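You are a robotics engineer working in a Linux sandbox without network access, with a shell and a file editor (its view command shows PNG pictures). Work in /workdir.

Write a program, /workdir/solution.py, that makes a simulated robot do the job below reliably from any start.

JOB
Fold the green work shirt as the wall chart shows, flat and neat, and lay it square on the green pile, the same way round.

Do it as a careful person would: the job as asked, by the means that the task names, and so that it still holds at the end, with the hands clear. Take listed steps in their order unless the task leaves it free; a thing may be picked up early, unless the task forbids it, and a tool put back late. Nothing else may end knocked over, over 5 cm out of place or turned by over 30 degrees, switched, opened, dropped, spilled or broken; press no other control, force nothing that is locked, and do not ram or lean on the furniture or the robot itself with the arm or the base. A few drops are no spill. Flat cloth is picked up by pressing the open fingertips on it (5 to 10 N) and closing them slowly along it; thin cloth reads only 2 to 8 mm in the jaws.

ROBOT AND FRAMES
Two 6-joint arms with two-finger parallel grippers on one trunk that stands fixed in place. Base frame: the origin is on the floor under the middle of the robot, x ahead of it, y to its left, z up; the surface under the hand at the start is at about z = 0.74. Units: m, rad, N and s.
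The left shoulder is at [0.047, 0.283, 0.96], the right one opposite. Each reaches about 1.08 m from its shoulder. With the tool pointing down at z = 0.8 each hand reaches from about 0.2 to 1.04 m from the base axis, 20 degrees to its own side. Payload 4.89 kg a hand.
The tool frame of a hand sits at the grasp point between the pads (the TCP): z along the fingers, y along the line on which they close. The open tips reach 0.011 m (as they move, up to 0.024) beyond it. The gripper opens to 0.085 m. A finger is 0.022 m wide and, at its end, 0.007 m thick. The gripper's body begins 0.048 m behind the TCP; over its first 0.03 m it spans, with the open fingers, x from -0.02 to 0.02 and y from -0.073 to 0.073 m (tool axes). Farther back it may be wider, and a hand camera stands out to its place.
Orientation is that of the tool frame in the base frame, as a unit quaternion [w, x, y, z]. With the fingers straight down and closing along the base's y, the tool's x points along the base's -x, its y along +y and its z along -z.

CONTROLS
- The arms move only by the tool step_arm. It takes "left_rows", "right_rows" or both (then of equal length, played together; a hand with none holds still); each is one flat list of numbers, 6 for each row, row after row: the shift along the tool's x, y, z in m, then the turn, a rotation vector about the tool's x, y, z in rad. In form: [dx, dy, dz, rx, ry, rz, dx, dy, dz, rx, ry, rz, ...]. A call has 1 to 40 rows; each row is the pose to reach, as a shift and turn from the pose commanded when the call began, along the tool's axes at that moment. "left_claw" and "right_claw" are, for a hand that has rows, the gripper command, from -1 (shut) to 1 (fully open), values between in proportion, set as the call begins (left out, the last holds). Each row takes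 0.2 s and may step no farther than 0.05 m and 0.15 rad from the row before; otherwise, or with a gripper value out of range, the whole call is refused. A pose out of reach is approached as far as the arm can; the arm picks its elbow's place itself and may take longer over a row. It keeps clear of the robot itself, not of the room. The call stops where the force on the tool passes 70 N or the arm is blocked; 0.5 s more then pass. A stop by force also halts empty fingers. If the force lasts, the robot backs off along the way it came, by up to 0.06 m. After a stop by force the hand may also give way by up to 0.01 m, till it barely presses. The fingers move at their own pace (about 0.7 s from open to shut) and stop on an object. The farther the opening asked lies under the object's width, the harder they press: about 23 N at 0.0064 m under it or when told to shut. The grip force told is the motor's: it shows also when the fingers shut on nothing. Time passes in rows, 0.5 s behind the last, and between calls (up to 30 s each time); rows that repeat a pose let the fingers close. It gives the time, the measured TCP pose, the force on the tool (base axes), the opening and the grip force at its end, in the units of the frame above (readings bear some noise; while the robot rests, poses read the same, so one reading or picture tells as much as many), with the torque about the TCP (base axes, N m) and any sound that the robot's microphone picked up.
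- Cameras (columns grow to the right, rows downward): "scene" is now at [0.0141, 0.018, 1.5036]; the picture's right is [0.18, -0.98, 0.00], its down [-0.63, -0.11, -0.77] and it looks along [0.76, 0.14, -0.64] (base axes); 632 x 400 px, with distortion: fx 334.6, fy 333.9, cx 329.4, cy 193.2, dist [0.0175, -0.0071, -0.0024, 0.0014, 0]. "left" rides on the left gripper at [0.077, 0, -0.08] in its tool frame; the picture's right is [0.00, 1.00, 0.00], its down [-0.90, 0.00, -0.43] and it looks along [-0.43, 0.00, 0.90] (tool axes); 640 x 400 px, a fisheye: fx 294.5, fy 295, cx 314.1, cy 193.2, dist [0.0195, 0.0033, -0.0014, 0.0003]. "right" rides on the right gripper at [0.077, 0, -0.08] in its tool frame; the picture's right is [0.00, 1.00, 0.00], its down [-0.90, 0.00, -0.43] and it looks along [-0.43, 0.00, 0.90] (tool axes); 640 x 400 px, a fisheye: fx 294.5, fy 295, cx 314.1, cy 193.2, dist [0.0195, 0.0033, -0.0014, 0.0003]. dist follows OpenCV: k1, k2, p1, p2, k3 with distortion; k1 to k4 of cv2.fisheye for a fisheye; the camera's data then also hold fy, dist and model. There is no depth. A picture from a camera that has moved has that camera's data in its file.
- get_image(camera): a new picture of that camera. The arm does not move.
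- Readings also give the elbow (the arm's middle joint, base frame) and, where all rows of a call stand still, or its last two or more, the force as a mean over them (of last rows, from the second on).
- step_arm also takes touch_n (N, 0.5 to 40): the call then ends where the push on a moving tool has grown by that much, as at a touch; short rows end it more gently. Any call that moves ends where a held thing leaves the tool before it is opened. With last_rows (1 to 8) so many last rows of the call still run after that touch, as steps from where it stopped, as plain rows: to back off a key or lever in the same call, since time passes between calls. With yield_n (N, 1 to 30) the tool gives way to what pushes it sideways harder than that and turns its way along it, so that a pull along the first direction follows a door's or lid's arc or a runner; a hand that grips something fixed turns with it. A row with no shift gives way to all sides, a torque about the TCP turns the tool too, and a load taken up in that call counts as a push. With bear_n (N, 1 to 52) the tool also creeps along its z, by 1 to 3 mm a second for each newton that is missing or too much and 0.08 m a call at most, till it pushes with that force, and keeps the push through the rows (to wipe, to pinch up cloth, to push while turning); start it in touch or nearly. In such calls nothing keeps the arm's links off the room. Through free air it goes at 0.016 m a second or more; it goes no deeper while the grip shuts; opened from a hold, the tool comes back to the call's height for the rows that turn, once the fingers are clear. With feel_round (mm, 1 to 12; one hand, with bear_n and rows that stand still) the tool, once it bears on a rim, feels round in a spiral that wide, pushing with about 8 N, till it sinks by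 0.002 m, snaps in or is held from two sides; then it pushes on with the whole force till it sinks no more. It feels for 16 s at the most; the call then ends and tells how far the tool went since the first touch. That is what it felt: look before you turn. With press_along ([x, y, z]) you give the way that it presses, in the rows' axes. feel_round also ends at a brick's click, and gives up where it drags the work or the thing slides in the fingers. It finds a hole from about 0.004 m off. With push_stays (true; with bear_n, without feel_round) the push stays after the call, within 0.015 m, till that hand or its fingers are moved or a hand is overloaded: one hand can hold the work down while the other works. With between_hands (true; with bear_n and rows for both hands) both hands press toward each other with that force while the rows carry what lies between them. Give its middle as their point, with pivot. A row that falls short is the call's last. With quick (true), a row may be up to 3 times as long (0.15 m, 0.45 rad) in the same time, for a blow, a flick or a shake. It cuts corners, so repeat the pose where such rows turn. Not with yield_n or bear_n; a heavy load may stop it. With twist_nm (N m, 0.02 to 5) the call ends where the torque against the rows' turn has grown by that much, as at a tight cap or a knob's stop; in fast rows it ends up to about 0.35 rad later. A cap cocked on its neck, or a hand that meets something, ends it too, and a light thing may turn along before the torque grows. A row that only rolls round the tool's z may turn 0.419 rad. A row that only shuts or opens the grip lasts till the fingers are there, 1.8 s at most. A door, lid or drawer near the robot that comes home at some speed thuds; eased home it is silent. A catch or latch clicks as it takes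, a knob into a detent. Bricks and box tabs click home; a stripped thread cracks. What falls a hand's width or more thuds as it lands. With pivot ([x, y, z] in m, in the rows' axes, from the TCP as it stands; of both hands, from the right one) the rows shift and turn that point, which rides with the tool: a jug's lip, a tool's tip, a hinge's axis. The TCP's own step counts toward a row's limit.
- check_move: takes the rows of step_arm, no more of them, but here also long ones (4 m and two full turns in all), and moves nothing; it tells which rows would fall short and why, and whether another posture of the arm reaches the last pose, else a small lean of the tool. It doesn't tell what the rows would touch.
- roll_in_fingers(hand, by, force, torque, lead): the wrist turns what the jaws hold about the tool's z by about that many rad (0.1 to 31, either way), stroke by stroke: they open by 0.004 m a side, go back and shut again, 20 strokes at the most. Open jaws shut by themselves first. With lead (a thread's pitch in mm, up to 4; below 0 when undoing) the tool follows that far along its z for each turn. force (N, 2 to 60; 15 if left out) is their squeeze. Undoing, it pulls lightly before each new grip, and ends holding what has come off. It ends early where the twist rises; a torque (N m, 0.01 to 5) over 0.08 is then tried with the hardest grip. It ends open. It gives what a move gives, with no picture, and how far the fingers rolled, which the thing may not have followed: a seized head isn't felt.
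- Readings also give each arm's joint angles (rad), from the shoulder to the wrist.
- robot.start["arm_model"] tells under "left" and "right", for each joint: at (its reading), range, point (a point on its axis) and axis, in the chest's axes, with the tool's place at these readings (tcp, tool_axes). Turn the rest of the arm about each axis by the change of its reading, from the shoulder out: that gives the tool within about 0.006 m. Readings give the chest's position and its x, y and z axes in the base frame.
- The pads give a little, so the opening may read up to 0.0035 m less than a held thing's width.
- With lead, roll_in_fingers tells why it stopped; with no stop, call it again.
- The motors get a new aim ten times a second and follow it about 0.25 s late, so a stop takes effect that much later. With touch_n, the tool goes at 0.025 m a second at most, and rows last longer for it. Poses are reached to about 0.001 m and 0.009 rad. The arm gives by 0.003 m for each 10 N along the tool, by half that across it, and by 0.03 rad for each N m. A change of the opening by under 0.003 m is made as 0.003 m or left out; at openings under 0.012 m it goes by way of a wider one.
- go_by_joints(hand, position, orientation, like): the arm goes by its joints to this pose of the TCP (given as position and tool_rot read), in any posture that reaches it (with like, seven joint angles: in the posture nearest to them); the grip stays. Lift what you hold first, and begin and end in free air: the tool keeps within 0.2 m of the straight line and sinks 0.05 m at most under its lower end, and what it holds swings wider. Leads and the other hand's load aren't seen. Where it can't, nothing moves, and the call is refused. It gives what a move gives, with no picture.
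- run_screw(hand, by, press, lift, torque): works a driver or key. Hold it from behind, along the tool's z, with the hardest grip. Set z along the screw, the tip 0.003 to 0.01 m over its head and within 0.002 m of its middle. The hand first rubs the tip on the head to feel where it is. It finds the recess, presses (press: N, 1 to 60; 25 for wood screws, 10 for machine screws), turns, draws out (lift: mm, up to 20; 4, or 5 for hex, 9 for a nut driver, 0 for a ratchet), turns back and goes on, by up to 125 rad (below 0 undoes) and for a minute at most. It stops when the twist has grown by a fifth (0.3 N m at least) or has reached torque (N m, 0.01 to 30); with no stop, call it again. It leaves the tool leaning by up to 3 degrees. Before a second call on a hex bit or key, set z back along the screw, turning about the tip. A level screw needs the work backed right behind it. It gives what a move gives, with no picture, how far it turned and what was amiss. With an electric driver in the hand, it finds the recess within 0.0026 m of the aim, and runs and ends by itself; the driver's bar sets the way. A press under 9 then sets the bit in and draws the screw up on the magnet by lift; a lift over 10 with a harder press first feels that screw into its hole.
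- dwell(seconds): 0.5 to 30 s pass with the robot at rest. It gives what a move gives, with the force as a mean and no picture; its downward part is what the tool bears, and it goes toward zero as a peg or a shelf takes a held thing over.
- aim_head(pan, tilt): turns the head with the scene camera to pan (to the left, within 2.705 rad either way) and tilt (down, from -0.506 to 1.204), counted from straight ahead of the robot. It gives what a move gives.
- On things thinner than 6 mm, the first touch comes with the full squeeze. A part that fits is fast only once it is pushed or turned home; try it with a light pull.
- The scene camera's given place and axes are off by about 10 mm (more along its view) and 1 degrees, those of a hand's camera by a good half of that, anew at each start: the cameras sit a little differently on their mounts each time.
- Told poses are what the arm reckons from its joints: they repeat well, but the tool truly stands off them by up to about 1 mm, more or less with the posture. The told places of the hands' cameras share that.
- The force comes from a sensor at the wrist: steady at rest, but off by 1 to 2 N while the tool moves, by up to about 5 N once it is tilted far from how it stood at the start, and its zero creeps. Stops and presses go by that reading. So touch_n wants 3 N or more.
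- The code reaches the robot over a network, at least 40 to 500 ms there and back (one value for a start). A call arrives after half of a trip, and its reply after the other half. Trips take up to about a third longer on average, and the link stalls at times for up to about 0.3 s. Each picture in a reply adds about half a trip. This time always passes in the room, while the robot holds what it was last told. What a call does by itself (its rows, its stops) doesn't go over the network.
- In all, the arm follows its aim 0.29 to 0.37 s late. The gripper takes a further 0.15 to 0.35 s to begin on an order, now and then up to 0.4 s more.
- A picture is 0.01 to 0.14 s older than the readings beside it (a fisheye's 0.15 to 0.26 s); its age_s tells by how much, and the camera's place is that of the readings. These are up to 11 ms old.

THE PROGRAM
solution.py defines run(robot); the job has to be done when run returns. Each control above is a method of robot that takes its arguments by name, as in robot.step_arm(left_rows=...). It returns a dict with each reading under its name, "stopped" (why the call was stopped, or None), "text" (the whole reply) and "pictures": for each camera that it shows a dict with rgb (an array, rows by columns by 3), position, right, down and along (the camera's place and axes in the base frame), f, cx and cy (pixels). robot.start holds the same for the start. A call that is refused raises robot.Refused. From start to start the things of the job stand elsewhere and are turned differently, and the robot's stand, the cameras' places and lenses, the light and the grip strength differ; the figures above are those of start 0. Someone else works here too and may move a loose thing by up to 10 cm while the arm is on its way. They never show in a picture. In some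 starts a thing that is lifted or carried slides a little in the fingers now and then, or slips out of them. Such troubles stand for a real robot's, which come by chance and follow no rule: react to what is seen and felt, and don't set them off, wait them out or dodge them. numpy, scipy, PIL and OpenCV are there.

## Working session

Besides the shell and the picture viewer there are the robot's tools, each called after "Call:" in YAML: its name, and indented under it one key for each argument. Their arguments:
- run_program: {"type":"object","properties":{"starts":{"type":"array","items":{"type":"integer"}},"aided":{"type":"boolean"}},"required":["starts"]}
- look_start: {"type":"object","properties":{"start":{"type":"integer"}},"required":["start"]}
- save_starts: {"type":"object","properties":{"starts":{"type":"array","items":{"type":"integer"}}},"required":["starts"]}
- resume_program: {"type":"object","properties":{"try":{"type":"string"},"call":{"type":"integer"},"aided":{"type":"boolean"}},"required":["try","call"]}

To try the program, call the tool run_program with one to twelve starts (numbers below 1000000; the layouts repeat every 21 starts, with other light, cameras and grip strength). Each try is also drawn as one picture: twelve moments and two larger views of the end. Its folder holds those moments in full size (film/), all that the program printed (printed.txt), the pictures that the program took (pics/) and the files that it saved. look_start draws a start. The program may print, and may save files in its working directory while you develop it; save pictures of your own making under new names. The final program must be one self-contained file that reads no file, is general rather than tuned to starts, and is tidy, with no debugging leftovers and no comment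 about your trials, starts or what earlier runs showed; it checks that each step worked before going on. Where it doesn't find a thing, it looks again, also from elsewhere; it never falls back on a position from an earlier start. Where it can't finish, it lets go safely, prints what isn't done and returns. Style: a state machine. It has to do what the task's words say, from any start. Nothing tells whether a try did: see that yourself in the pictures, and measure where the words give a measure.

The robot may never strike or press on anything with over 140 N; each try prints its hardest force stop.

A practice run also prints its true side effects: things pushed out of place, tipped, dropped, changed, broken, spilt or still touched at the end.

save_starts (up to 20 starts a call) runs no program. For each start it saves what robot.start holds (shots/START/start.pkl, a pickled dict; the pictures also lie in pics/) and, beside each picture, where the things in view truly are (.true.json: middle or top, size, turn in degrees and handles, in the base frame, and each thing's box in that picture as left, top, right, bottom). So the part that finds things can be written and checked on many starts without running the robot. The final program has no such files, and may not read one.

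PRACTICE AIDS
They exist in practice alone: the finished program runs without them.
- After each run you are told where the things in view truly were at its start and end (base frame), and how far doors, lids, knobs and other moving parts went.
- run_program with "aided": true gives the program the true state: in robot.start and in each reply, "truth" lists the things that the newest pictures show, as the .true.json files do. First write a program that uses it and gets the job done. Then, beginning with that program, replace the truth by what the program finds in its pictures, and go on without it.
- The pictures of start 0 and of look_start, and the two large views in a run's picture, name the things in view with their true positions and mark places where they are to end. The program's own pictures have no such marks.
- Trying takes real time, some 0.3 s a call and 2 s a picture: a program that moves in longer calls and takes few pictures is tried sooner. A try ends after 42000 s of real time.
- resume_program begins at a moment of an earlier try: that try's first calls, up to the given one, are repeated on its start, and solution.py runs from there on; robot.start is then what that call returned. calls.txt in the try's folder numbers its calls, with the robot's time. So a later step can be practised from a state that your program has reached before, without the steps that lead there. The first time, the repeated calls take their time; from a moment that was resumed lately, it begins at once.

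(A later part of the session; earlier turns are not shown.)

```bash
cd /workdir && grep -n -B14 -A6 "UNLIKE the shirt does not lie square" runs/022_start135/log.txt | cut -c1-420 | head -120; grep -c UNLIKE runs/022_start*/log.txt; grep UNLIKE runs/022_start*/log.txt
```

```text
337-     left [0.4573, -0.2243, 1.1831] F [-0.2, 0.6, -0.5] w 0.0455
338-     right [0.5211, -0.549, 1.1834] F [0.2, -0.4, -0.5] w 0.0452
339-#107 draw_collar get_image rows=0 {'camera': 'left'} t=None wall=8524 stopped=None
340-#108 draw_collar get_image rows=0 {'camera': 'right'} t=None wall=8527 stopped=None
341-#109 draw_collar get_image rows=0 {'camera': 'scene'} t=None wall=8529 stopped=None
342-===== check 239.3
343-#110 check step_arm rows=3 {'left_claw': 0.0588235294117645, 'right_claw': 0.0588235294117645} t=242.8 wall=8532 stopped=None
344-     left [0.4587, -0.2252, 1.1834] F [-0.2, 0.1, -0.9] w 0.0455
345-     right [0.5221, -0.547, 1.1832] F [-0.2, -0.3, 0.1] w 0.0452
346-#111 check get_image rows=0 {'camera': 'left'} t=None wall=8533 stopped=None
347-#112 check get_image rows=0 {'camera': 'right'} t=None wall=8536 stopped=None
348-     T {'name': 'folded green shirt', 'centre': [0.523, -0.548, 0.769], 'size': [0.286, 0.372, 0.02], 'yaw': -88.0, 'tilt': 0, 'foot_top_z': [0.76, 0.779]}
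349-     T {'name': 'folded green shirt', 'centre': [0.536, -0.548, 0.749], 'size': [0.286, 0.372, 0.02], 'yaw': -89.0, 'tilt': 0, 'foot_top_z': [0.736, 0.762]}
350-#113 check get_image rows=0 {'camera': 'scene'} t=None wall=8538 stopped=None
351:UNLIKE the shirt does not lie square on the pile
352-===== return_pile 242.8
353-#114 return_pile step_arm rows=6 {'quick': True} t=247.0 wall=8544 stopped=None
354-     left [0.5002, 0.1533, 1.182] F [0.3, 0.3, -0.4] w 0.0455
355-#115 return_pile step_arm rows=10 {'quick': True, 'right_claw': 1.0} t=250.2 wall=8567 stopped=None
356-     right [0.5163, -0.3675, 0.7577] F [0.5, 0.1, 0.2] w 0.0853
357-#116 return_pile step_arm rows=8 {} t=252.8 wall=8722 stopped=None
--
474-     T {'name': 'folded green shirt', 'centre': [0.766, -0.795, 0.769], 'size': [0.286, 0.372, 0.02], 'yaw': -87.0, 'tilt': 0, 'foot_top_z': [0.76, 0.779]}
475-     T {'name': 'folded green shirt', 'centre': [0.759, -0.796, 0.749], 'size': [0.286, 0.372, 0.02], 'yaw': -89.0, 'tilt': 0, 'foot_top_z': [0.736, 0.762]}
476-#159 look_over step_arm rows=3 {'quick': True, 'right_claw': 1.0} t=331.8 wall=10816 stopped=None
477-     right [0.7334, -0.8151, 1.0925] F [-0.2, -0.5, 0.0] w 0.0853
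478-     scan
479-#160 look_over get_image rows=0 {'camera': 'right'} t=None wall=10818 stopped=None
480-     T {'name': 'folded green shirt', 'centre': [0.766, -0.795, 0.769], 'size': [0.286, 0.372, 0.02], 'yaw': -87.0, 'tilt': 0, 'foot_top_z': [0.76, 0.779]}
481-     T {'name': 'folded green shirt', 'centre': [0.759, -0.796, 0.749], 'size': [0.286, 0.372, 0.02], 'yaw': -89.0, 'tilt': 0, 'foot_top_z': [0.736, 0.762]}
482-#161 look_over step_arm rows=3 {'quick': True, 'right_claw': 1.0} t=334.2 wall=10819 stopped=None
483-     right [0.7893, -0.7503, 1.0931] F [-0.1, -0.6, -0.5] w 0.0853
484-     scan
485-#162 look_over get_image rows=0 {'camera': 'right'} t=None wall=10821 stopped=None
486-     T {'name': 'folded green shirt', 'centre': [0.766, -0.795, 0.769], 'size': [0.286, 0.372, 0.02], 'yaw': -87.0, 'tilt': 0, 'foot_top_z': [0.76, 0.779]}
487-     T {'name': 'folded green shirt', 'centre': [0.759, -0.796, 0.749], 'size': [0.286, 0.372, 0.02], 'yaw': -89.0, 'tilt': 0, 'foot_top_z': [0.736, 0.762]}
488:UNLIKE the shirt does not lie square on the pile
489-===== x_shoulders 334.2
490-#163 x_shoulders step_arm rows=6 {'quick': True} t=337.3 wall=10823 stopped=None
491-     left [0.501, 0.1538, 1.183] F [-0.1, 0.3, -0.4] w 0.0455
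492-#164 x_shoulders step_arm rows=5 {'quick': True, 'right_claw': 0.0588235294117645} t=339.4 wall=10836 stopped=None
493-     right [0.8466, -0.6877, 0.8109] F [-0.7, 0.9, 6.4] w 0.0452
494-     T {'name': 'green work shirt', 'centre': [0.744, -0.777, 0.79], 'corners': [[0.591, -0.643, 0.794], [0.59, -0.914, 0.793], [0.904, -0.904, 0.782], [0.899, -0.63, 0.782]], 'top_z': 0.809, 'own_corners': [[0.897, -0.758, 0.781], [0.897, -0.878, 0.791], [0.767, -0.742, 0.788], [0.808, -0.829, 0.792]], 'lies_open': 0.28, 'neck': [0.914, -0.764, 0.781]}
--
523-     T {'name': 'folded green shirt', 'centre': [0.766, -0.795, 0.769], 'size': [0.286, 0.372, 0.02], 'yaw': -87.0, 'tilt': 0, 'foot_top_z': [0.76, 0.779]}
524-     T {'name': 'folded green shirt', 'centre': [0.759, -0.796, 0.749], 'size': [0.286, 0.372, 0.02], 'yaw': -89.0, 'tilt': 0, 'foot_top_z': [0.736, 0.762]}
525-#176 x_last step_arm rows=3 {'quick': True, 'right_claw': 1.0} t=358.6 wall=11014 stopped=None
526-     right [0.7328, -0.8141, 1.0923] F [0.2, -0.5, -0.1] w 0.0853
527-     scan
528-#177 x_last get_image rows=0 {'camera': 'right'} t=None wall=11016 stopped=None
529-     T {'name': 'folded green shirt', 'centre': [0.766, -0.795, 0.769], 'size': [0.286, 0.372, 0.02], 'yaw': -87.0, 'tilt': 0, 'foot_top_z': [0.76, 0.779]}
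530-     T {'name': 'folded green shirt', 'centre': [0.759, -0.796, 0.749], 'size': [0.286, 0.372, 0.02], 'yaw': -89.0, 'tilt': 0, 'foot_top_z': [0.736, 0.762]}
531-#178 x_last step_arm rows=3 {'quick': True, 'right_claw': 1.0} t=361.1 wall=11017 stopped=None
532-     right [0.7892, -0.7509, 1.0932] F [0.6, -0.3, -0.1] w 0.0853
533-     scan
534-#179 x_last get_image rows=0 {'camera': 'right'} t=None wall=11019 stopped=None
535-     T {'name': 'folded green shirt', 'centre': [0.766, -0.795, 0.769], 'size': [0.286, 0.372, 0.02], 'yaw': -87.0, 'tilt': 0, 'foot_top_z': [0.76, 0.779]}
536-     T {'name': 'folded green shirt', 'centre': [0.759, -0.796, 0.749], 'size': [0.286, 0.372, 0.02], 'yaw': -89.0, 'tilt': 0, 'foot_top_z': [0.736, 0.762]}
537:UNLIKE the shirt does not lie square on the pile
runs/022_start105/log.txt:0
runs/022_start106/log.txt:2
runs/022_start107/log.txt:1
runs/022_start110/log.txt:0
runs/022_start111/log.txt:0
runs/022_start112/log.txt:0
runs/022_start114/log.txt:0
runs/022_start116/log.txt:0
runs/022_start117/log.txt:0
runs/022_start118/log.txt:0
runs/022_start121/log.txt:0
runs/022_start135/log.txt:3
runs/022_start106/log.txt:UNLIKE the shirt does not lie square on the pile
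runs/022_start106/log.txt:UNLIKE the shirt does not lie square on the pile
runs/022_start107/log.txt:UNLIKE the chest does not lie flat on top
runs/022_start135/log.txt:UNLIKE the shirt does not lie square on the pile
runs/022_start135/log.txt:UNLIKE the shirt does not lie square on the pile
runs/022_start135/log.txt:UNLIKE the shirt does not lie square on the pile
```

```bash
cd /workdir/dev && python end.py 022; python tp.py 022; ls ../runs/022_start135
```

```text
022_start105
  check     fold R -167 -136 L -160  135 | sh R  131 -148 L  132  144 | neck  155   19 z   3 | hem  152   43,  127  -60 | top   40 open 0.28
  look_over fold R -165 -140 L -153  144 | sh R  131 -148 L  130  146 | neck  154   19 z   3 | hem  152   43,  127  -60 | top   35 open 0.28
  x_last    fold R -163 -139 L -159  133 | sh R  132 -148 L  136  146 | neck  159   18 z   2 | hem  154   43,  129  -59 | top   35 open 0.29
022_start106
  check     fold R -174 -134 L -146  131 | sh R  139 -142 L  144  126 | neck  154   -1 z   2 | hem  116   32,  123  -66 | top   47 open 0.27
  look_over fold R -168 -137 L -146  131 | sh R  145 -144 L  144  127 | neck  154   -1 z   2 | hem  115   33,  126  -66 | top   40 open 0.27
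  x_last    fold R -165 -138 L -141  131 | sh R  150 -144 L  145  128 | neck  157   -1 z   2 | hem  118   32,  129  -65 | top   40 open 0.28
022_start107
022_start110
  check     fold R -183 -145 L -180  140 | sh R  124 -147 L  131  153 | neck  157   -2 z   2 | hem  124   45,   82 -116 | top   32 open 0.3
  look_over fold R -182 -145 L -181  140 | sh R  124 -148 L  129  156 | neck  156    0 z   2 | hem  123   46,   82 -117 | top   31 open 0.3
  x_last    fold R -180 -145 L -176  139 | sh R  152 -125 L  140  146 | neck  158    2 z   2 | hem  125   46,   86 -117 | top   31 open 0.3
022_start111
  check     fold R -173 -141 L -173  141 | sh R  154 -124 L  151  134 | neck  159   -0 z   2 | hem  126   50,  111  -68 | top   37 open 0.29
  look_over fold R -172 -144 L -175  136 | sh R  157 -122 L  146  140 | neck  159    2 z   2 | hem  126   52,  111  -67 | top   32 open 0.29
  x_last    fold R -168 -145 L -174  136 | sh R  163 -123 L  152  135 | neck  160    1 z   2 | hem  126   52,  112  -67 | top   32 open 0.29
022_start112
  check     fold R -174 -135 L -166  134 | sh R  136 -133 L  151  130 | neck  155    2 z   2 | hem  150   31,  119  -67 | top   45 open 0.28
  look_over fold R -172 -136 L -166  133 | sh R  139 -136 L  142  138 | neck  148   -6 z   2 | hem  150   29,  121  -73 | top   36 open 0.27
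  x_last    fold R -169 -136 L -165  133 | sh R  145 -135 L  149  133 | neck  152   -7 z   2 | hem  151   29,  128  -72 | top   37 open 0.28
022_start114
  check     fold R -171 -133 L -162  148 | sh R  127 -143 L  149  130 | neck  164   -3 z   2 | hem  137   30,  118  -76 | top   40 open 0.28
  look_over fold R -171 -133 L -160  151 | sh R  127 -146 L  149  131 | neck  160   -5 z   2 | hem  138   29,  118  -79 | top   32 open 0.29
  x_last    fold R -170 -133 L -157  149 | sh R  128 -146 L  151  130 | neck  162   -4 z   2 | hem  138   29,  118  -79 | top   32 open 0.29
022_start116
  check     fold R -180 -141 L -178  146 | sh R  125 -140 L  137  151 | neck  159    9 z   2 | hem  129   29,  123  -92 | top   41 open 0.29
  look_over fold R -177 -143 L -180  144 | sh R  143 -119 L  135  154 | neck  157   10 z   2 | hem  127   29,  123  -90 | top   36 open 0.3
  x_last    fold R -173 -144 L -176  143 | sh R  131 -137 L  137  150 | neck  157   11 z   2 | hem  128   29,  127  -90 | top   36 open 0.29
022_start117
  check     fold R -156 -136 L -144  130 | sh R  147 -124 L  149  143 | neck  150   16 z   2 | hem  127   56,  122  -71 | top   51 open 0.26
  look_over fold R -158 -134 L -144  133 | sh R  146 -126 L  144  146 | neck  150   14 z   2 | hem  123   54,  121  -72 | top   39 open 0.27
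  x_last    fold R -153 -133 L -138  135 | sh R  150 -126 L  148  146 | neck  154   13 z   2 | hem  126   54,  122  -71 | top   40 open 0.27
022_start118
  check     fold R -181 -130 L -166  152 | sh R  125 -133 L  141  145 | neck  160   12 z   2 | hem  143   53,  111  -84 | top   41 open 0.29
  look_over fold R -194 -131 L -148  144 | sh R  108 -179 L  140  122 | neck  134  -41 z   2 | hem  136   36,   89 -122 | top   38 open 0.28
  x_last    fold R -194 -131 L -147  145 | sh R  111 -177 L  140  125 | neck  137  -38 z   3 | hem  138   35,   90 -122 | top   36 open 0.28
022_start121
  check     fold R -187 -116 L -163  154 | sh R  129 -141 L  141  129 | neck  159   -9 z   2 | hem  103   34,   93  -99 | top   46 open 0.28
  look_over fold R -190 -120 L -163  152 | sh R  120 -152 L  145  126 | neck  152  -20 z   2 | hem  104   33,   96 -103 | top   39 open 0.29
  x_last    fold R -186 -119 L -161  153 | sh R  131 -148 L  147  126 | neck  153  -20 z   2 | hem  104   33,   96 -102 | top   38 open 0.29
022_start135
  check     fold R -183 -111 L -170  160 | sh R  131 -113 L  143  152 | neck  148   26 z   2 | hem  132   34,  126  -86 | top   39 open 0.28
  look_over fold R -182 -110 L -167  161 | sh R  132 -116 L  140  157 | neck  148   23 z   2 | hem  134   30,  126  -90 | top   30 open 0.28
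  x_last    fold R -179 -109 L -164  162 | sh R  132 -116 L  146  157 | neck  152   22 z   2 | hem  134   29,  129  -89 | top   32 open 0.28
022_start105  fold w 0.254 sh w 0.269 grip w 0.226 yaw  0.10 true axis  0.04 fold  0.07 inset [0.031 0.012] real [0.032 0.01 ] w [0.0079, 0.0083] [0.0076, 0.0076] len [0.326 0.339] hem short [0.02  0.035]
022_start106  fold w 0.255 sh w 0.273 grip w 0.229 yaw  0.00 true axis  0.00 fold  0.01 inset [0.021 0.023] real [0.021 0.019] w [0.0115, 0.0087] [0.0081, 0.0081] len [0.326 0.336] hem short [0.031 0.033]
022_start107  fold w 0.267 sh w 0.252 grip w 0.229 yaw  0.04 true axis -0.01 fold  0.00 inset [ 0.026 -0.003] real [ 0.033 -0.013] w [0.0101, 0.0029] [0.0084, 0.0029] len [0.327 0.332] hem short [0.011 0.036]
022_start110  fold w 0.275 sh w 0.270 grip w 0.228 yaw -0.03 true axis -0.08 fold -0.01 inset [0.037 0.005] real [0.039 0.002] w [0.0088, 0.0088] [0.008, 0.008] len [0.31  0.341] hem short [0.016 0.072]
022_start111  fold w 0.266 sh w 0.261 grip w 0.234 yaw  0.00 true axis -0.03 fold -0.02 inset [0.021 0.006] real [0.021 0.004] w [0.0089, 0.0089] [0.0085, 0.0085] len [0.332 0.343] hem short [0.036 0.054]
022_start112  fold w 0.258 sh w 0.260 grip w 0.224 yaw  0.04 true axis  0.04 fold  0.03 inset [0.016 0.02 ] real [0.017 0.016] w [0.0108, 0.0079] [0.0104, 0.0076] len [0.336 0.328] hem short [0.028 0.013]
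022_start114  fold w 0.276 sh w 0.246 grip w 0.229 yaw -0.01 true axis -0.05 fold -0.03 inset [ 0.022 -0.005] real [ 0.023 -0.008] w [0.0088, 0.0077] [0.008, 0.0068] len [0.326 0.326] hem short [0.028 0.047]
022_start116  fold w 0.279 sh w 0.257 grip w 0.226 yaw  0.08 true axis  0.02 fold  0.06 inset [0.029 0.002] real [ 0.03  -0.003] w [0.0081, 0.0078] [0.0063, 0.007] len [0.322 0.331] hem short [0.024 0.036]
022_start117  fold w 0.268 sh w 0.270 grip w 0.227 yaw  0.15 true axis  0.11 fold  0.14 inset [0.026 0.017] real [0.029 0.011] w [0.0096, 0.0091] [0.0083, 0.0083] len [0.329 0.33 ] hem short [0.041 0.028]
022_start118  fold w 0.275 sh w 0.269 grip w 0.231 yaw -0.04 true axis -0.05 fold -0.05 inset [0.026 0.012] real [0.029 0.006] w [0.0112, 0.0092] [0.01, 0.0085] len [0.333 0.332] hem short [0.039 0.039]
022_start121  fold w 0.270 sh w 0.281 grip w 0.234 yaw  0.00 true axis  0.03 fold  0.03 inset [0.019 0.028] real [0.02  0.025] w [0.0092, 0.0087] [0.0076, 0.0064] len [0.316 0.338] hem short [0.029 0.057]
022_start135  fold w 0.258 sh w 0.270 grip w 0.224 yaw  0.06 true axis -0.02 fold  0.03 inset [0.043 0.003] real [ 0.043 -0.001] w [0.0125, 0.0067] [0.0095, 0.006] len [0.324 0.326] hem short [0.034 0.021]
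calls.txt
film.png
log.txt
printed.txt
solution.py
states.txt
```

```bash
cd /workdir && grep -h "left the tool" runs/02[12]*/log.txt runs/019*/log.txt | sed 's/^#[0-9]* //; s/t=.*stopped=/ /' | sed 's/{.*}//' | sort | uniq -c | sort -rn | head -30; grep -n -A3 "smooth_chest" runs/022_start118/log.txt | grep -v " T " | cut -c1-230 | head -90
```

```text
     17 return_pile step_arm rows=5   stopped in row 3 (right hand): the held thing left the tool; the commanded pose is now the measured one
      4 smooth_chest step_arm rows=5   stopped in row 3 (right hand): the held thing left the tool; the commanded pose is now the measured one
      3 smooth_chest step_arm rows=7   stopped in row 3 (right hand): the held thing left the tool; the commanded pose is now the measured one
      3 smooth_chest step_arm rows=6   stopped in row 3 (right hand): the held thing left the tool; the commanded pose is now the measured one
      2 x_shoulders step_arm rows=3   stopped in row 3 (right hand): the held thing left the tool; the commanded pose is now the measured one
      1 smooth_chest step_arm rows=8   stopped in row 3 (right hand): the held thing left the tool; the commanded pose is now the measured one
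      1 smooth_chest step_arm rows=6   stopped in row 4 (right hand): the held thing left the tool; the commanded pose is now the measured one
      1 smooth_chest step_arm rows=5   stopped in row 4 (left hand): the held thing left the tool; the commanded pose is now the measured one
      1 smooth_chest step_arm rows=3   stopped in row 3 (right hand): the held thing left the tool; the commanded pose is now the measured one
      1 draw_collar step_arm rows=3   stopped in row 3 (right hand): the held thing left the tool; the commanded pose is now the measured one
      1 check step_arm rows=7   stopped in row 7 (left hand): the held thing left the tool; the commanded pose is now the measured one
294:===== smooth_chest 163.0
295:#90 smooth_chest step_arm rows=6 {'quick': True} t=165.4 wall=7437 stopped=None
296-     left [0.4983, 0.36, 1.1833] F [0.2, -0.1, -0.4] w 0.0447
297:#91 smooth_chest step_arm rows=9 {'quick': True, 'right_claw': 0.0588235294117645} t=168.0 wall=7497 stopped=None
298-     right [0.5145, -0.3684, 0.8098] F [0.0, -0.8, 6.8] w 0.0452
300:#92 smooth_chest step_arm rows=1 {'bear_n': 10.0} t=168.8 wall=7598 stopped=None
301-     right [0.5146, -0.3684, 0.8094] F [-0.8, -0.9, 8.8] w 0.0455
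303:#93 smooth_chest step_arm rows=6 {'quick': True, 'right_claw': 0.0588235294117645} t=170.8 wall=7789 stopped=None
304-     right [0.4492, -0.3694, 0.8089] F [0.0, 1.7, 11.8] w 0.0465
306:#94 smooth_chest step_arm rows=1 {'bear_n': 10.0} t=172.3 wall=7958 stopped=None
307-     right [0.4488, -0.3693, 0.8091] F [-1.1, -0.1, 12.7] w 0.0447
309:#95 smooth_chest step_arm rows=5 {'quick': True, 'right_claw': 0.0588235294117645} t=173.9 wall=8117 stopped=None
310-     right [0.4283, -0.4009, 0.8078] F [-2.0, 3.5, 22.9] w 0.0465
312:#96 smooth_chest step_arm rows=1 {'bear_n': 10.0} t=174.8 wall=8213 stopped=None
313-     right [0.4279, -0.4006, 0.8087] F [-0.1, 1.1, 13.6] w 0.0452
315:#97 smooth_chest step_arm rows=7 {'quick': True, 'right_claw': 0.0588235294117645} t=176.2 wall=8302 stopped=stopped in row 3 (right hand): the held thing left the tool; the commanded pose is now the measured one
316-     right [0.4688, -0.3953, 0.8629] F [0.2, -0.7, 0.4] w 0.044
318:#98 smooth_chest step_arm rows=3 {'right_claw': 0.0588235294117645} t=177.4 wall=8377 stopped=None
319-     right [0.5809, -0.3798, 0.8086] F [-4.9, -1.9, 8.7] w 0.0455
321:#99 smooth_chest step_arm rows=1 {'bear_n': 10.0} t=178.3 wall=8472 stopped=None
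322-     right [0.5813, -0.3799, 0.8084] F [-4.9, -1.5, 9.9] w 0.046
324:#100 smooth_chest step_arm rows=5 {'quick': True, 'right_claw': 0.0588235294117645} t=180.0 wall=8651 stopped=None
325-     right [0.6369, -0.3626, 0.8089] F [-1.1, 2.4, 15.9] w 0.0452
327:#101 smooth_chest step_arm rows=1 {'bear_n': 10.0} t=180.8 wall=8725 stopped=None
328-     right [0.6366, -0.3626, 0.8092] F [-0.1, 1.6, 12.6] w 0.0452
330:#102 smooth_chest step_arm rows=8 {'quick': True, 'right_claw': 0.0588235294117645} t=182.2 wall=8810 stopped=stopped in row 3 (right hand): the held thing left the tool; the commanded pose is now the measured one
331-     right [0.6161, -0.4082, 0.8633] F [1.1, 0.1, 0.6] w 0.044
333:#103 smooth_chest step_arm rows=4 {'quick': True, 'right_claw': 0.0588235294117645} t=183.7 wall=8910 stopped=None
334-     right [0.5437, -0.5821, 0.8102] F [0.4, 5.8, 9.8] w 0.0455
336:#104 smooth_chest step_arm rows=1 {'bear_n': 10.0} t=184.6 wall=9019 stopped=None
337-     right [0.5433, -0.5818, 0.8102] F [1.1, 4.5, 8.7] w 0.0455
339:#105 smooth_chest step_arm rows=6 {'quick': True, 'right_claw': 0.0588235294117645} t=186.4 wall=9166 stopped=None
340-     right [0.4804, -0.5995, 0.8094] F [-0.5, 2.3, 20.9] w 0.0465
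342:#106 smooth_chest step_arm rows=1 {'bear_n': 10.0} t=187.3 wall=9224 stopped=None
343-     right [0.4803, -0.5991, 0.8102] F [-0.2, -1.3, 14.2] w 0.0455
345:#107 smooth_chest step_arm rows=5 {'quick': True, 'right_claw': 0.0588235294117645} t=188.5 wall=9299 stopped=stopped in row 3 (right hand): the held thing left the tool; the commanded pose is now the measured one
346-     right [0.4571, -0.5814, 0.8607] F [0.4, -1.0, 0.5] w 0.044
348:#108 smooth_chest step_arm rows=1 {'quick': True, 'right_claw': 0.0588235294117645} t=189.4 wall=9336 stopped=None
349-     right [0.452, -0.5778, 0.81] F [1.3, -1.3, 12.0] w 0.0445
351:#109 smooth_chest step_arm rows=1 {'bear_n': 10.0} t=190.2 wall=9400 stopped=None
352-     right [0.4521, -0.5779, 0.8102] F [1.6, -1.4, 10.7] w 0.0447
354:#110 smooth_chest step_arm rows=7 {'quick': True, 'right_claw': 0.0588235294117645} t=192.4 wall=9526 stopped=None
355-     right [0.6054, -0.5553, 0.8076] F [-0.6, 0.1, 6.9] w 0.0447
357:#111 smooth_chest step_arm rows=1 {'bear_n': 10.0} t=193.3 wall=9603 stopped=None
358-     right [0.6051, -0.5554, 0.8073] F [-0.9, 1.0, 9.2] w 0.0445
360:#112 smooth_chest step_arm rows=5 {'quick': True, 'right_claw': 0.0588235294117645} t=194.9 wall=9790 stopped=None
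361-     right [0.6612, -0.5584, 0.807] F [-2.2, 2.8, 16.3] w 0.0452
363:#113 smooth_chest step_arm rows=1 {'bear_n': 10.0} t=195.8 wall=9867 stopped=None
364-     right [0.6609, -0.5582, 0.8074] F [-0.8, 0.5, 10.9] w 0.0447
365:#114 smooth_chest step_arm rows=3 {} t=197.1 wall=9970 stopped=None
366-     right [0.66, -0.5576, 0.9236] F [1.2, -0.1, -0.9] w 0.044
368-===== look_over 197.1
```

```bash
cd /workdir && cat dev/edit21.py | head -20; cat dev/endkin.py; cat sim/go.py; cat dev/tp.py dev/dr.py
```

```text
def sub(f,*pairs):
    s=open(f).read()
    for a,b in pairs:
        assert s.count(a)==1,(f,a,s.count(a))
        s=s.replace(a,b)
    open(f,'w').write(s)
sub('src/s1_geom.py',
('''PRINT_AT, COLLAR_AT = 0.479, 0.665
''','''PRINT_AT, COLLAR_AT, PRINT_TO_NECK = 0.479, 0.665, 0.2
'''))
sub('src/s2_vision.py',
('''        self.views, self.grid, self.mask, self.points = views, grid, mask, grid[mask].astype(float)
        self.outline = grid[rows, columns].astype(float)
''','''        self.views, self.points, self.outline = views, grid[mask].astype(float), grid[rows, columns].astype(float)
'''),
('''        self.middle, self.area = self.points.mean(0), len(self.points) * CELL ** 2

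    def covers(self, point):
        i, j = np.round((point - self.grid[0, 0]) / CELL).astype(int)
        return 0 <= i < self.mask.shape[0] and 0 <= j < self.mask.shape[1] and bool(self.mask[i, j])
"""kinematics of the end phase with ideal perception in all layouts"""
import sys,os,pickle
G={}; exec(''.join(open('/workdir/src/'+f).read() for f in('s1_geom.py','s2_vision.py','s3_motion.py','s4_states.py')),G); globals().update(G)
L={0:(.34,.43,(.68,-.424),-5),1:(.39,.08,(.748,-.757),-4),2:(.29,.08,(.565,-.752),13),3:(.29,.38,(.585,-.416),-10),4:(.24,.43,(.566,-.399),-10),5:(.19,.38,(.464,-.38),0),6:(.34,.33,(.657,-.50),-10),7:(.24,.48,(.503,-.384),-1),8:(.19,.38,(.566,-.456),-7),9:(.44,.03,(.771,-.797),3),10:(.19,.38,(.56,-.416),20),11:(.39,.18,(.731,-.606),14),12:(.29,.18,(.611,-.627),-2),13:(.29,.38,(.559,-.472),7),14:(.24,.33,(.462,-.44),-1),15:(.29,.38,(.667,-.446),-4),16:(.34,.33,(.626,-.529),11),17:(.19,.38,(.484,-.481),8),18:(.34,.43,(.599,-.332),-1),19:(.34,.33,(.685,-.51),11),20:(.24,.33,(.597,-.516),7)}
class Bot:
    class Refused(Exception): pass
    start={h+k:v for h,y in((LEFT,.24),(RIGHT,-.2)) for k,v in(('_position',vec(.5,y,1.1)),('_tool_rot',[0,0,1,0]),('_gripper_width',.005),('_wrist_force',[0,0,5.]))}
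    start['time']=0
G['Eyes']=lambda r:None
def trial(n,shift=(0,0),dyaw=0,verbose=False,why=False,pw=.275,pa=0):
    xf,yp,pc,yaw=L[n]; job=Job(Bot); room=job.room; arms=job.arms
    room.front,room.back,room.wall,room.left,room.tall=xf,xf+.79,yp-1.034,yp+.004,yp+.175
    a=np.radians(yaw+dyaw); pc=vec(*pc)+shift; room.pile=Box(pc,a,.36,.286,Print(pc-.027*heading(a),.034,a)); W={}; now=['']; rows=[0]; LE={}; PL=[]; PS=[]
    sp=job.slide_pile
    def slide(shift,lean):
        PL.clear(); sp(shift,lean); w=unit(PL[-1][0][:2]-PL[0][0][:2])
        PS.append('%s way %s from %s yaw %.2f lean %s tip %.4f'%(now[0],w.round(1),PL[0][0][:2].round(2),wrap(PL[0][2]-angle_of(w)),[round(float(PL[i][1]@w),2) for i in np.linspace(0,len(PL)-1,5).astype(int)],min(p[2]-TABLE+.012*np.cos(norm(l))-.011*np.sin(norm(l)) for p,l,_ in PL)))
    job.slide_pile=slide
    def play(track,opening=None,**feel):
        for i in range(len(next(iter(track.values())))):
            rows[0]+=1; old={h:(arms.position[h],arms.yaw[h],arms.lean[h]) for h in HANDS}
            for t in(.5,1):
                B={}; w=W.setdefault(now[0],dict(apart=9,clear=9,stretch=0,near=9,side=0,roll=0))
                for h in HANDS:
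                    p,y,l=[o+(q-o)*t for o,q in zip(old[h],track[h][i])] if h in track else old[h]
                    b,st,sw,ro=[x[0] for x in arm_shape(h,p,tool_frame(y,l)[None])]; B[h]=b
                    ro+=2*np.pi*np.round((angle_of(p-arm_base(h))-y-ro)/(2*np.pi))
                    c=room.clearance(b[2:-1])-BALL_RADII[2:-1]
                    if why and c.min()<-.005: print(now[0],h,c.argmin()+2,b[c.argmin()+2].round(2),c.min().round(3),p.round(2),round(y,2),l.round(2))
                    w['clear']=min(w['clear'],(room.clearance(b[2:-1])-BALL_RADII[2:-1]).min()); w['stretch']=max(w['stretch'],st); w['near']=min(w['near'],st); w['side']=max(w['side'],abs(sw)); w['roll']=max(w['roll'],abs(ro))
                D=np.linalg.norm(B[LEFT][:,None]-B[RIGHT],axis=2)-BALL_RADII[:,None]-BALL_RADII; w['apart']=min(w['apart'],D.min())
            for h in track: arms.position[h],arms.yaw[h],arms.lean[h]=track[h][i]
            if feel and now[0]=='pat': LE['pat']=max(LE.get('pat',0),norm(arms.lean[RIGHT]))
            if now[0] in('back','fetch') and arms.height(RIGHT)<0: PL.append((arms.position[RIGHT],arms.lean[RIGHT],arms.yaw[RIGHT]))
            if verbose and now[0] in verbose: print(now[0],{h:(arms.position[h].round(2).tolist(),round(arms.yaw[h],2),arms.lean[h].round(2).tolist()) for h in HANDS},round(D.min(),3),np.unravel_index(D.argmin(),D.shape))
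    arms.play=play; arms.read_pose=lambda *a,**k:None; arms.measured=lambda h:(arms.position[h],arms.frame(h))
    class Flat:
        def __init__(s,origin,w): s.o,s.w=origin,w
        def profile(s,*a): return np.array([(t,s.w) for t in np.arange(.03,.45,.01)])
        def edge(s,o,al,*a): return o,al
        def tip(s,score,reach=0):
            P=np.array([s.o,s.o+[s.w,0.012]]); return P[np.argmax(score(P))],None
    end=job.side_hold(.62)[1]; origin=vec(end[0]-.025,end[1]+.31-.002); up=vec(0,-1.); across=vec(1.,0); out=[]
    job.shirt_at=origin+.33*up+.13*across
    def inspect():
        arms.move([{hand: vantage(hand, job.shirt_at + [0.0, 0.17 * SIDE[hand]], -SIDE[hand]*QUARTER) for hand in HANDS}]); now[0]='hem'
        return Flat(origin,.255)
    job.inspect=inspect; job.measure_from_hem=lambda s:(origin,up,across); now[0]='pre'
    job.fold_hem_up(); mid=job.shirt_at.copy(); drag=mid[1]-(origin[1]-.485)
    def pop():
        job.look_at_pile(); p=room.pile
        return Print(p.gear.middle-.025*p.along,.05,p.gear.spin),None
    job.print_on_pile=pop
    def look(t,i=0.):
        stop={hand: vantage(hand, vec(*target), -SIDE[hand]*i) for hand,target in t.items()}
        if any(h in arms.shut or arms.height(h)<.15 for h in stop): arms.let_go(list(stop),[stop])
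        else: arms.half_turns.update(dict.fromkeys(stop,0.)); arms.move([stop])
    job.look=look
    try:
        for _ in range(6):
            now[0]='measure'; look({LEFT:mid+[0,.12],RIGHT:(mid+[0,-.25]+room.pile.middle)/2},QUARTER); job.packet=Box(mid,-QUARTER+pa,.36,pw)
            if job.lack_of_room()>.025: now[0]='room'; out.append('room%.2f'%job.lack_of_room()); job.make_room(); mid=job.shirt_at; look({LEFT:mid+[0,.12],RIGHT:(mid+[0,-.25]+room.pile.middle)/2},QUARTER)
            elif norm(job.shift_into_reach())>.025: now[0]='fetch'; out.append('fetch%s'%job.shift_into_reach().round(2)); job.fetch_pile()
            else: break
        out.append('gap%.2f'%(mid[1]-.18-room.right()))
        job.fold_to_shoulders=.353
        now[0]='turn'; job.turn_over(); now[0]='draw'; job.draw_collar(); now[0]='check'; job.look_at_pile(); room.pile.gear=Print(room.pile.gear.middle,.052,room.pile.gear.spin)
        while job.pile_is_away(): now[0]='back'; job.slide_pile(job.pile_home.middle-room.pile.middle,.25); job.look_at_pile()
        now[0]='pat'; job.smooth_chest(); now[0]='last'; job.look_at_pile()
        out.append('patlean%.2f'%LE.get('pat',0)); out.append('\n   '+'\n   '.join(PS))
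    except Unlike as e: out.append('UNLIKE '+now[0]+' '+str(e))
    bad=[f'{s}:{k}={v:.3f}' for s,w in W.items() for k,v in w.items() if dict(apart=v<.012,clear=v<-.001,stretch=v>.807,near=v<.19,side=v>.89,roll=v>3.0)[k]]
    print(n,'drag%.2f'%drag,*out,'rows',rows[0],'turn apart %.3f'%W['turn']['apart'],'|',*bad,flush=True)
if __name__=='__main__':
    o=eval(sys.argv[2]) if len(sys.argv)>2 else {}
    for n in eval(sys.argv[1]): trial(n,**o)
"""go.py starts [key=value ...]: run the sources in my simulator. begin=/until= state names, every= film period, view="""
import sys,time,subprocess,traceback,io,contextlib,copy
from world import *
STATES='survey take_heap take_any take_packet take_tail pinch_tail lay_diagonal take_collar hand_over take_hem lay_half_folded take_second_corner hang_by_hem swap_hands take_shoulder lay_face_down smooth_first_side fold_second_side fold_hem_up measure_packet make_room fetch_pile turn_over draw_collar smooth_chest look_over check return_pile clear_up'.split()
TAB=(-.222,.016)
class Until(BaseException): pass
def freeze(o,G):
    if type(o).__name__ in G and isinstance(G[type(o).__name__],type) and type(o).__module__=='builtins' or type(o).__name__ in('Box','Print','Room','Arms','Eyes','View','Job','Hold','Aim'):
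        return ('__obj__',type(o).__name__,{k:freeze(v,G) for k,v in o.__dict__.items() if k not in('robot','room','shape') and not callable(v)})
    if type(o) is dict: return {k:freeze(v,G) for k,v in o.items()}
    return o
def thaw(o,G):
    if isinstance(o,tuple) and len(o)==3 and isinstance(o[0],str) and o[0]=='__obj__':
        x=G[o[1]].__new__(G[o[1]]); x.__dict__.update({k:thaw(v,G) for k,v in o[2].items()}); return x
    if type(o) is dict: return {k:thaw(v,G) for k,v in o.items()}
    return o
def folds(s):
    c=s.c; x=c.x[:,:2]; uv=c.uv; out=[]
    a,b=c.at(0,.36),c.at(0,.62); up=unit(x[b]-x[a]); ac=left_of(up)
    for y in(.03,.2,.36,.5,.6):
        k=np.where(abs(uv[:,1]-y)<.012)[0]; r=x[k]@ac; out.append('%.0f..%.0f(%.0f)'%(uv[k[r.argmin()],0]*1000,uv[k[r.argmax()],0]*1000,np.ptp(r)*1000))
    t=x@up; return ' '.join(out)+' len %.0f top %.0f'%(np.ptp(t)*1000,(c.x[:,2].max()-.74)*1000)
def trial(n,cheat=True,slips=(),seed=None,par={},over={},verbose=True,film=True,mut=.5,begin=None,until=None,every=0,view='top',zoom=1.6,tag='',skip=0,lax=True,debug=False):
    G={}; exec(compile(''.join(open('/workdir/src/'+f).read() for f in('s1_geom.py','s2_vision.py','s3_motion.py','s4_states.py')),'/workdir/built.py','exec'),G); G.update(over)
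    if debug:
        os.chdir('/tmp'); G={}; exec(compile(open('/workdir/solution.py').read(),'/workdir/solution.py','exec'),G); lax=False
    if lax:
        def expect(c,m):
            if not c:
                print('       UNLIKE',m)
                if not any(k in m for k in('width','one side in','first side','shoulders do')): raise G['Unlike'](m)
        G['expect']=expect
    out='/tmp/sim%d%s'%(n,tag); os.makedirs(out,exist_ok=True); s=Sim(n,out=out,seed=seed,par=par,mut=mut); J=G['Job']; job=J(s); log=[]
    if begin:
        sd,jd,rd=pickle.load(open(f'{out}/{begin}.pkl','rb')); s.__dict__.update(sd); s.film=[]; s.warn=[]; job.__dict__.update(thaw(jd,G).__dict__); job.room=job.arms.room=thaw(rd,G); job.arms.robot=job.eyes.robot=s
        s.par.update(par); s.mut=mut; s.boxes()
    s.slips=list(slips); t00=s.t
    def centre(): x=s.c.x[:,:3]; return (x.max(0)+x.min(0))/2
    if every:
        tick=s.tick; nxt=[s.t+skip]
        def tk():
            tick()
            if s.t>=nxt[0] and s.quiet<5:
                nxt[0]=s.t+every
                for v in view.split(','): s.snap(log[-1],v,at=centre(),zoom=zoom)
        s.tick=tk
    def wrapstate(name):
        f=getattr(J,name)
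        def g(self,*a):
            if name not in log and name!=begin and name!='survey' and not debug:
                pickle.dump(({k:v for k,v in s.__dict__.items() if not callable(v) and k not in('film','ray','wood','start')},freeze(job,G),freeze(job.room,G)),open(f'{out}/{name}.pkl','wb'))
            if verbose: print('%6.1f %s'%(s.t,name),folds(s) if name in('smooth_first_side','fold_second_side','fold_hem_up','turn_over') else s.score() if name=='check' else '')
            if name==until and log: raise Until
            log.append(name)
            try: return f(self,*a)
            finally:
                if film and not every and name not in('survey','take_heap'): s.snap(name)
        g.__name__=name; setattr(J,name,g)
    for name in STATES:
        if hasattr(J,name): wrapstate(name)
    if begin: J.survey=lambda self:getattr(self,begin)
    ld=J.lay_doubled; J.lay_doubled=lambda self,least:ld(self,least*.9)
    st=G['Arms'].stretch; fresh=[1] if begin and begin not in('take_heap','lay_half_folded') else []
    def stretch(self,most):
        if cheat and log[-1]=='lay_half_folded' and not fresh:
            fresh.append(1); s.cheating=False; c=s.c; a,b=vec(*TAB),vec(0,.50); c.w[:]=1; c.v[:]=0
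            pl,pr=[s.pose[h][0]+s.pose[h][1][:,2]*.018 for h in HANDS]; e=unit(b-a); t=(c.uv-a)@e/norm(b-a); r=(c.uv-a)@left_of(e)
            E=pr-pl; N=unit(np.cross([0,0,1],E)); c.x[:,:3]=pl+t[:,None]*E+np.outer(r*.6,N)+np.outer(-.8*abs(r)-.10*np.sin(np.pi*np.clip(t,0,1)),[0,0,1]); c.p[:]=c.x
            for h,uv in((LEFT,a),(RIGHT,b)):
                k=np.where(np.linalg.norm(c.uv-uv,axis=1)<.018)[0]; p,R=s.pose[h]; c.w[k]=0; q=(c.x[k,:3]-p)@R
                s.grip[h]=dict(k=k,fixed=q); s.minw[h]=s.wid[h]=.004
            t0=s.t
            for d,T in((400,.3),(60,.6),(15,1.),(3,.5)): c.damp=d; s.quiet=-200; s.idle(T)
            s.quiet=0; s.t=t0
        if cheat and log[-1]=='hang_by_hem' and all(s.grip.values()):
            c=s.c; us={h:c.uv[s.grip[h]['k']].mean(0) for h in HANDS}
            if all(abs(u[0])>.19 and u[1]<.05 for u in us.values()):
                a,b=[vec(np.sign(us[h][0])*.232,.006) for h in HANDS]; c.w[:]=1; c.v[:]=0
                pl,pr=[s.pose[h][0]+s.pose[h][1][:,2]*.015 for h in HANDS]; t=(c.uv[:,0]-a[0])/(b[0]-a[0]); E=pr-pl; N=unit(np.cross([0,0,1],E)); sg=s.rg.choice([-1,1])
                c.x[:,:3]=pl+t[:,None]*E+np.outer(-(c.uv[:,1]-.006),[0,0,1])+np.outer(sg*.08*np.sin(np.pi*np.clip(t,-.2,1.2)),N); c.p[:]=c.x
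                for h,uv in((LEFT,a),(RIGHT,b)):
                    k=np.array([c.at(*uv)]); p,R=s.pose[h]; c.w[k]=0; s.grip[h]=dict(k=k,fixed=vec(0,0,.015)[None])
                t0=s.t
                for d,T in((400,.3),(60,.6),(15,1.),(3,.5)): c.damp=d; s.quiet=-200; s.idle(T)
                s.quiet=0; s.t=t0
        r=st(self,most)
        if verbose: print('       stretch %.3f'%r,{h:s.c.uv[s.grip[h]['k']].mean(0).round(3) for h in HANDS if s.grip[h]})
        if film and not every and log[-1]!='lay_half_folded': s.snap('stretch','front')
        return r
    G['Arms'].stretch=stretch
    if cheat and not fresh:
        close=s.close; done=set(); s.cheating=True
        def cl(h):
            if log[-1]=='take_heap' and h not in done and not fresh:
                done.add(h); c=s.c; p,R=s.pose[h]; k=np.argsort(np.linalg.norm(c.x[:,:3]-p,axis=1))[:3] if h==RIGHT else np.array([c.at(*TAB)])
                s.grip[h]=dict(k=k,fixed=(c.x[k,:3]-p)@R*.3+[0,0,.012]); c.w[k]=0; s.minw[h]=.004
            else: close(h)
        s.close=cl
    t=time.time()
    try:
        if debug: G['Job']=lambda r:(job.__init__(r),job)[1]; G['run'](s)
        else: job.run(job.survey)
    except Until: pass
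    except Exception: traceback.print_exc()
    r=job.room
    if verbose and not begin: print('room',np.round([r.front-s.xf,r.back-s.xf-.8,r.wall-s.yw,r.left-s.yp,r.tall-s.yp],3),'pile',r.pile and (r.pile.middle-s.pile[0]).round(3),r.pile and round(r.pile.angle-s.pile[1],3))
    s.idle(1); print(n,log[-1],s.score() if not until else folds(s),'wall %.0f'%(time.time()-t),s.warn,flush=True); s.snap('end',at=centre(),zoom=2 if not until else zoom); s.snap('end','iso',at=centre(),zoom=2 if not until else zoom)
    pickle.dump(s.film,open(out+'/film.pkl','wb'))
    sheet(s.film[-20:],'/workdir/pics/s%d.png'%n,4 if len(s.film)<=16 else 5); return s,job,G
if __name__=='__main__':
    subprocess.run('/workdir/build.sh')
    def val(x):
        try: return eval(x,{})
        except Exception: return x
    kw={a.split('=')[0]:val(a.split('=',1)[1]) for a in sys.argv[2:]}
    for n in eval('['+sys.argv[1]+']'): trial(n,**kw)
"""tp.py prefixes: turn_over pinches against the true packet"""
from end import *
for pre in sys.argv[1:]:
  for d in sorted(glob.glob(f'/workdir/runs/{pre}*')):
    try: L=parse(d)
    except Exception as e: continue
    for i,c in enumerate(L):
        if i+1<len(L) and L[i+1]['st']=='turn_over' and any(x.startswith('pinch') for x in c['X']):
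            g=eval([x for x in c['X'] if x.startswith('pinch')][0][6:]); C=np.array(c['T']['corners'])[:,:2]; my=C[:,1].mean()
            F=C[C[:,1]>my]; S=C[C[:,1]<my]; F=F[F[:,0].argsort()]; S=S[S[:,0].argsort()]
            j=max([k for k in range(i+1,min(i+6,len(L)-1)) if 'bear_n' in L[k]['arg']] or [0])
            if not j: continue
            w=[L[j+1]['H'][h][2] for h in('left','right')]
            w0=[L[j]['H'][h][2] for h in('left','right')]
            ins=[g['left'][0][0]-S[0,0],S[1,0]-g['right'][0][0]]; real=[L[j]['H']['left'][0][0]-S[0,0],S[1,0]-L[j]['H']['right'][0][0]]
            O=np.array(c['T']['own_corners'])[:2,:2]
            print('%-13s'%d.split('/')[-1],'fold w %.3f sh w %.3f'%(F[1,0]-F[0,0],S[1,0]-S[0,0]),'grip w %.3f'%(g['right'][0][0]-g['left'][0][0]),'yaw %5.2f true axis %5.2f fold %5.2f'%(g['left'][1],(S[:,0].mean()-F[:,0].mean())/.33,(F[1,1]-F[0,1])/.26),'inset',np.round(ins,3),'real',np.round(real,3),'w',w0,w,'len',(F[:,1]-S[:,1]).round(3),'hem short',(O[:,1]-S[:,1]).round(3))
from end import *
for pre in sys.argv[1:]:
  for d in sorted(glob.glob(f'/workdir/runs/{pre}*')):
    try:
        L=parse(d); S=[eval(l,{"array":lambda x:("__arr__",x)}) for l in open(d+'/states.txt')]
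    except Exception: continue
    for i,c in enumerate(L):
        if c['rows']>=4 and 'bear_n' in c['arg'] and 'claw' not in c['arg'] and (c['st'].startswith('x_') and c['st']!='x_shoulders' or c['st']=='draw_collar'):
            p=[s for s in S if s[1]==c['st']][0][3][2]['pile'][2]; a=p['angle']; A=np.array([[np.cos(a),np.sin(a)],[-np.sin(a),np.cos(a)]]); ce=np.array(p['middle'][1])
            h=list(c['H'])[-1]; print(d.split('/')[-1],c['st'],c['arg'],'hand',((c['H'][h][0][:2]-ce)@A.T).round(3),'moved',((c['H'][h][0]-L[i-1]['H'][h][0])[:2]@A.T).round(3))
            for k in (i-1,i,i+1): print('     ',line(L[k]['T'],ce,A))
```

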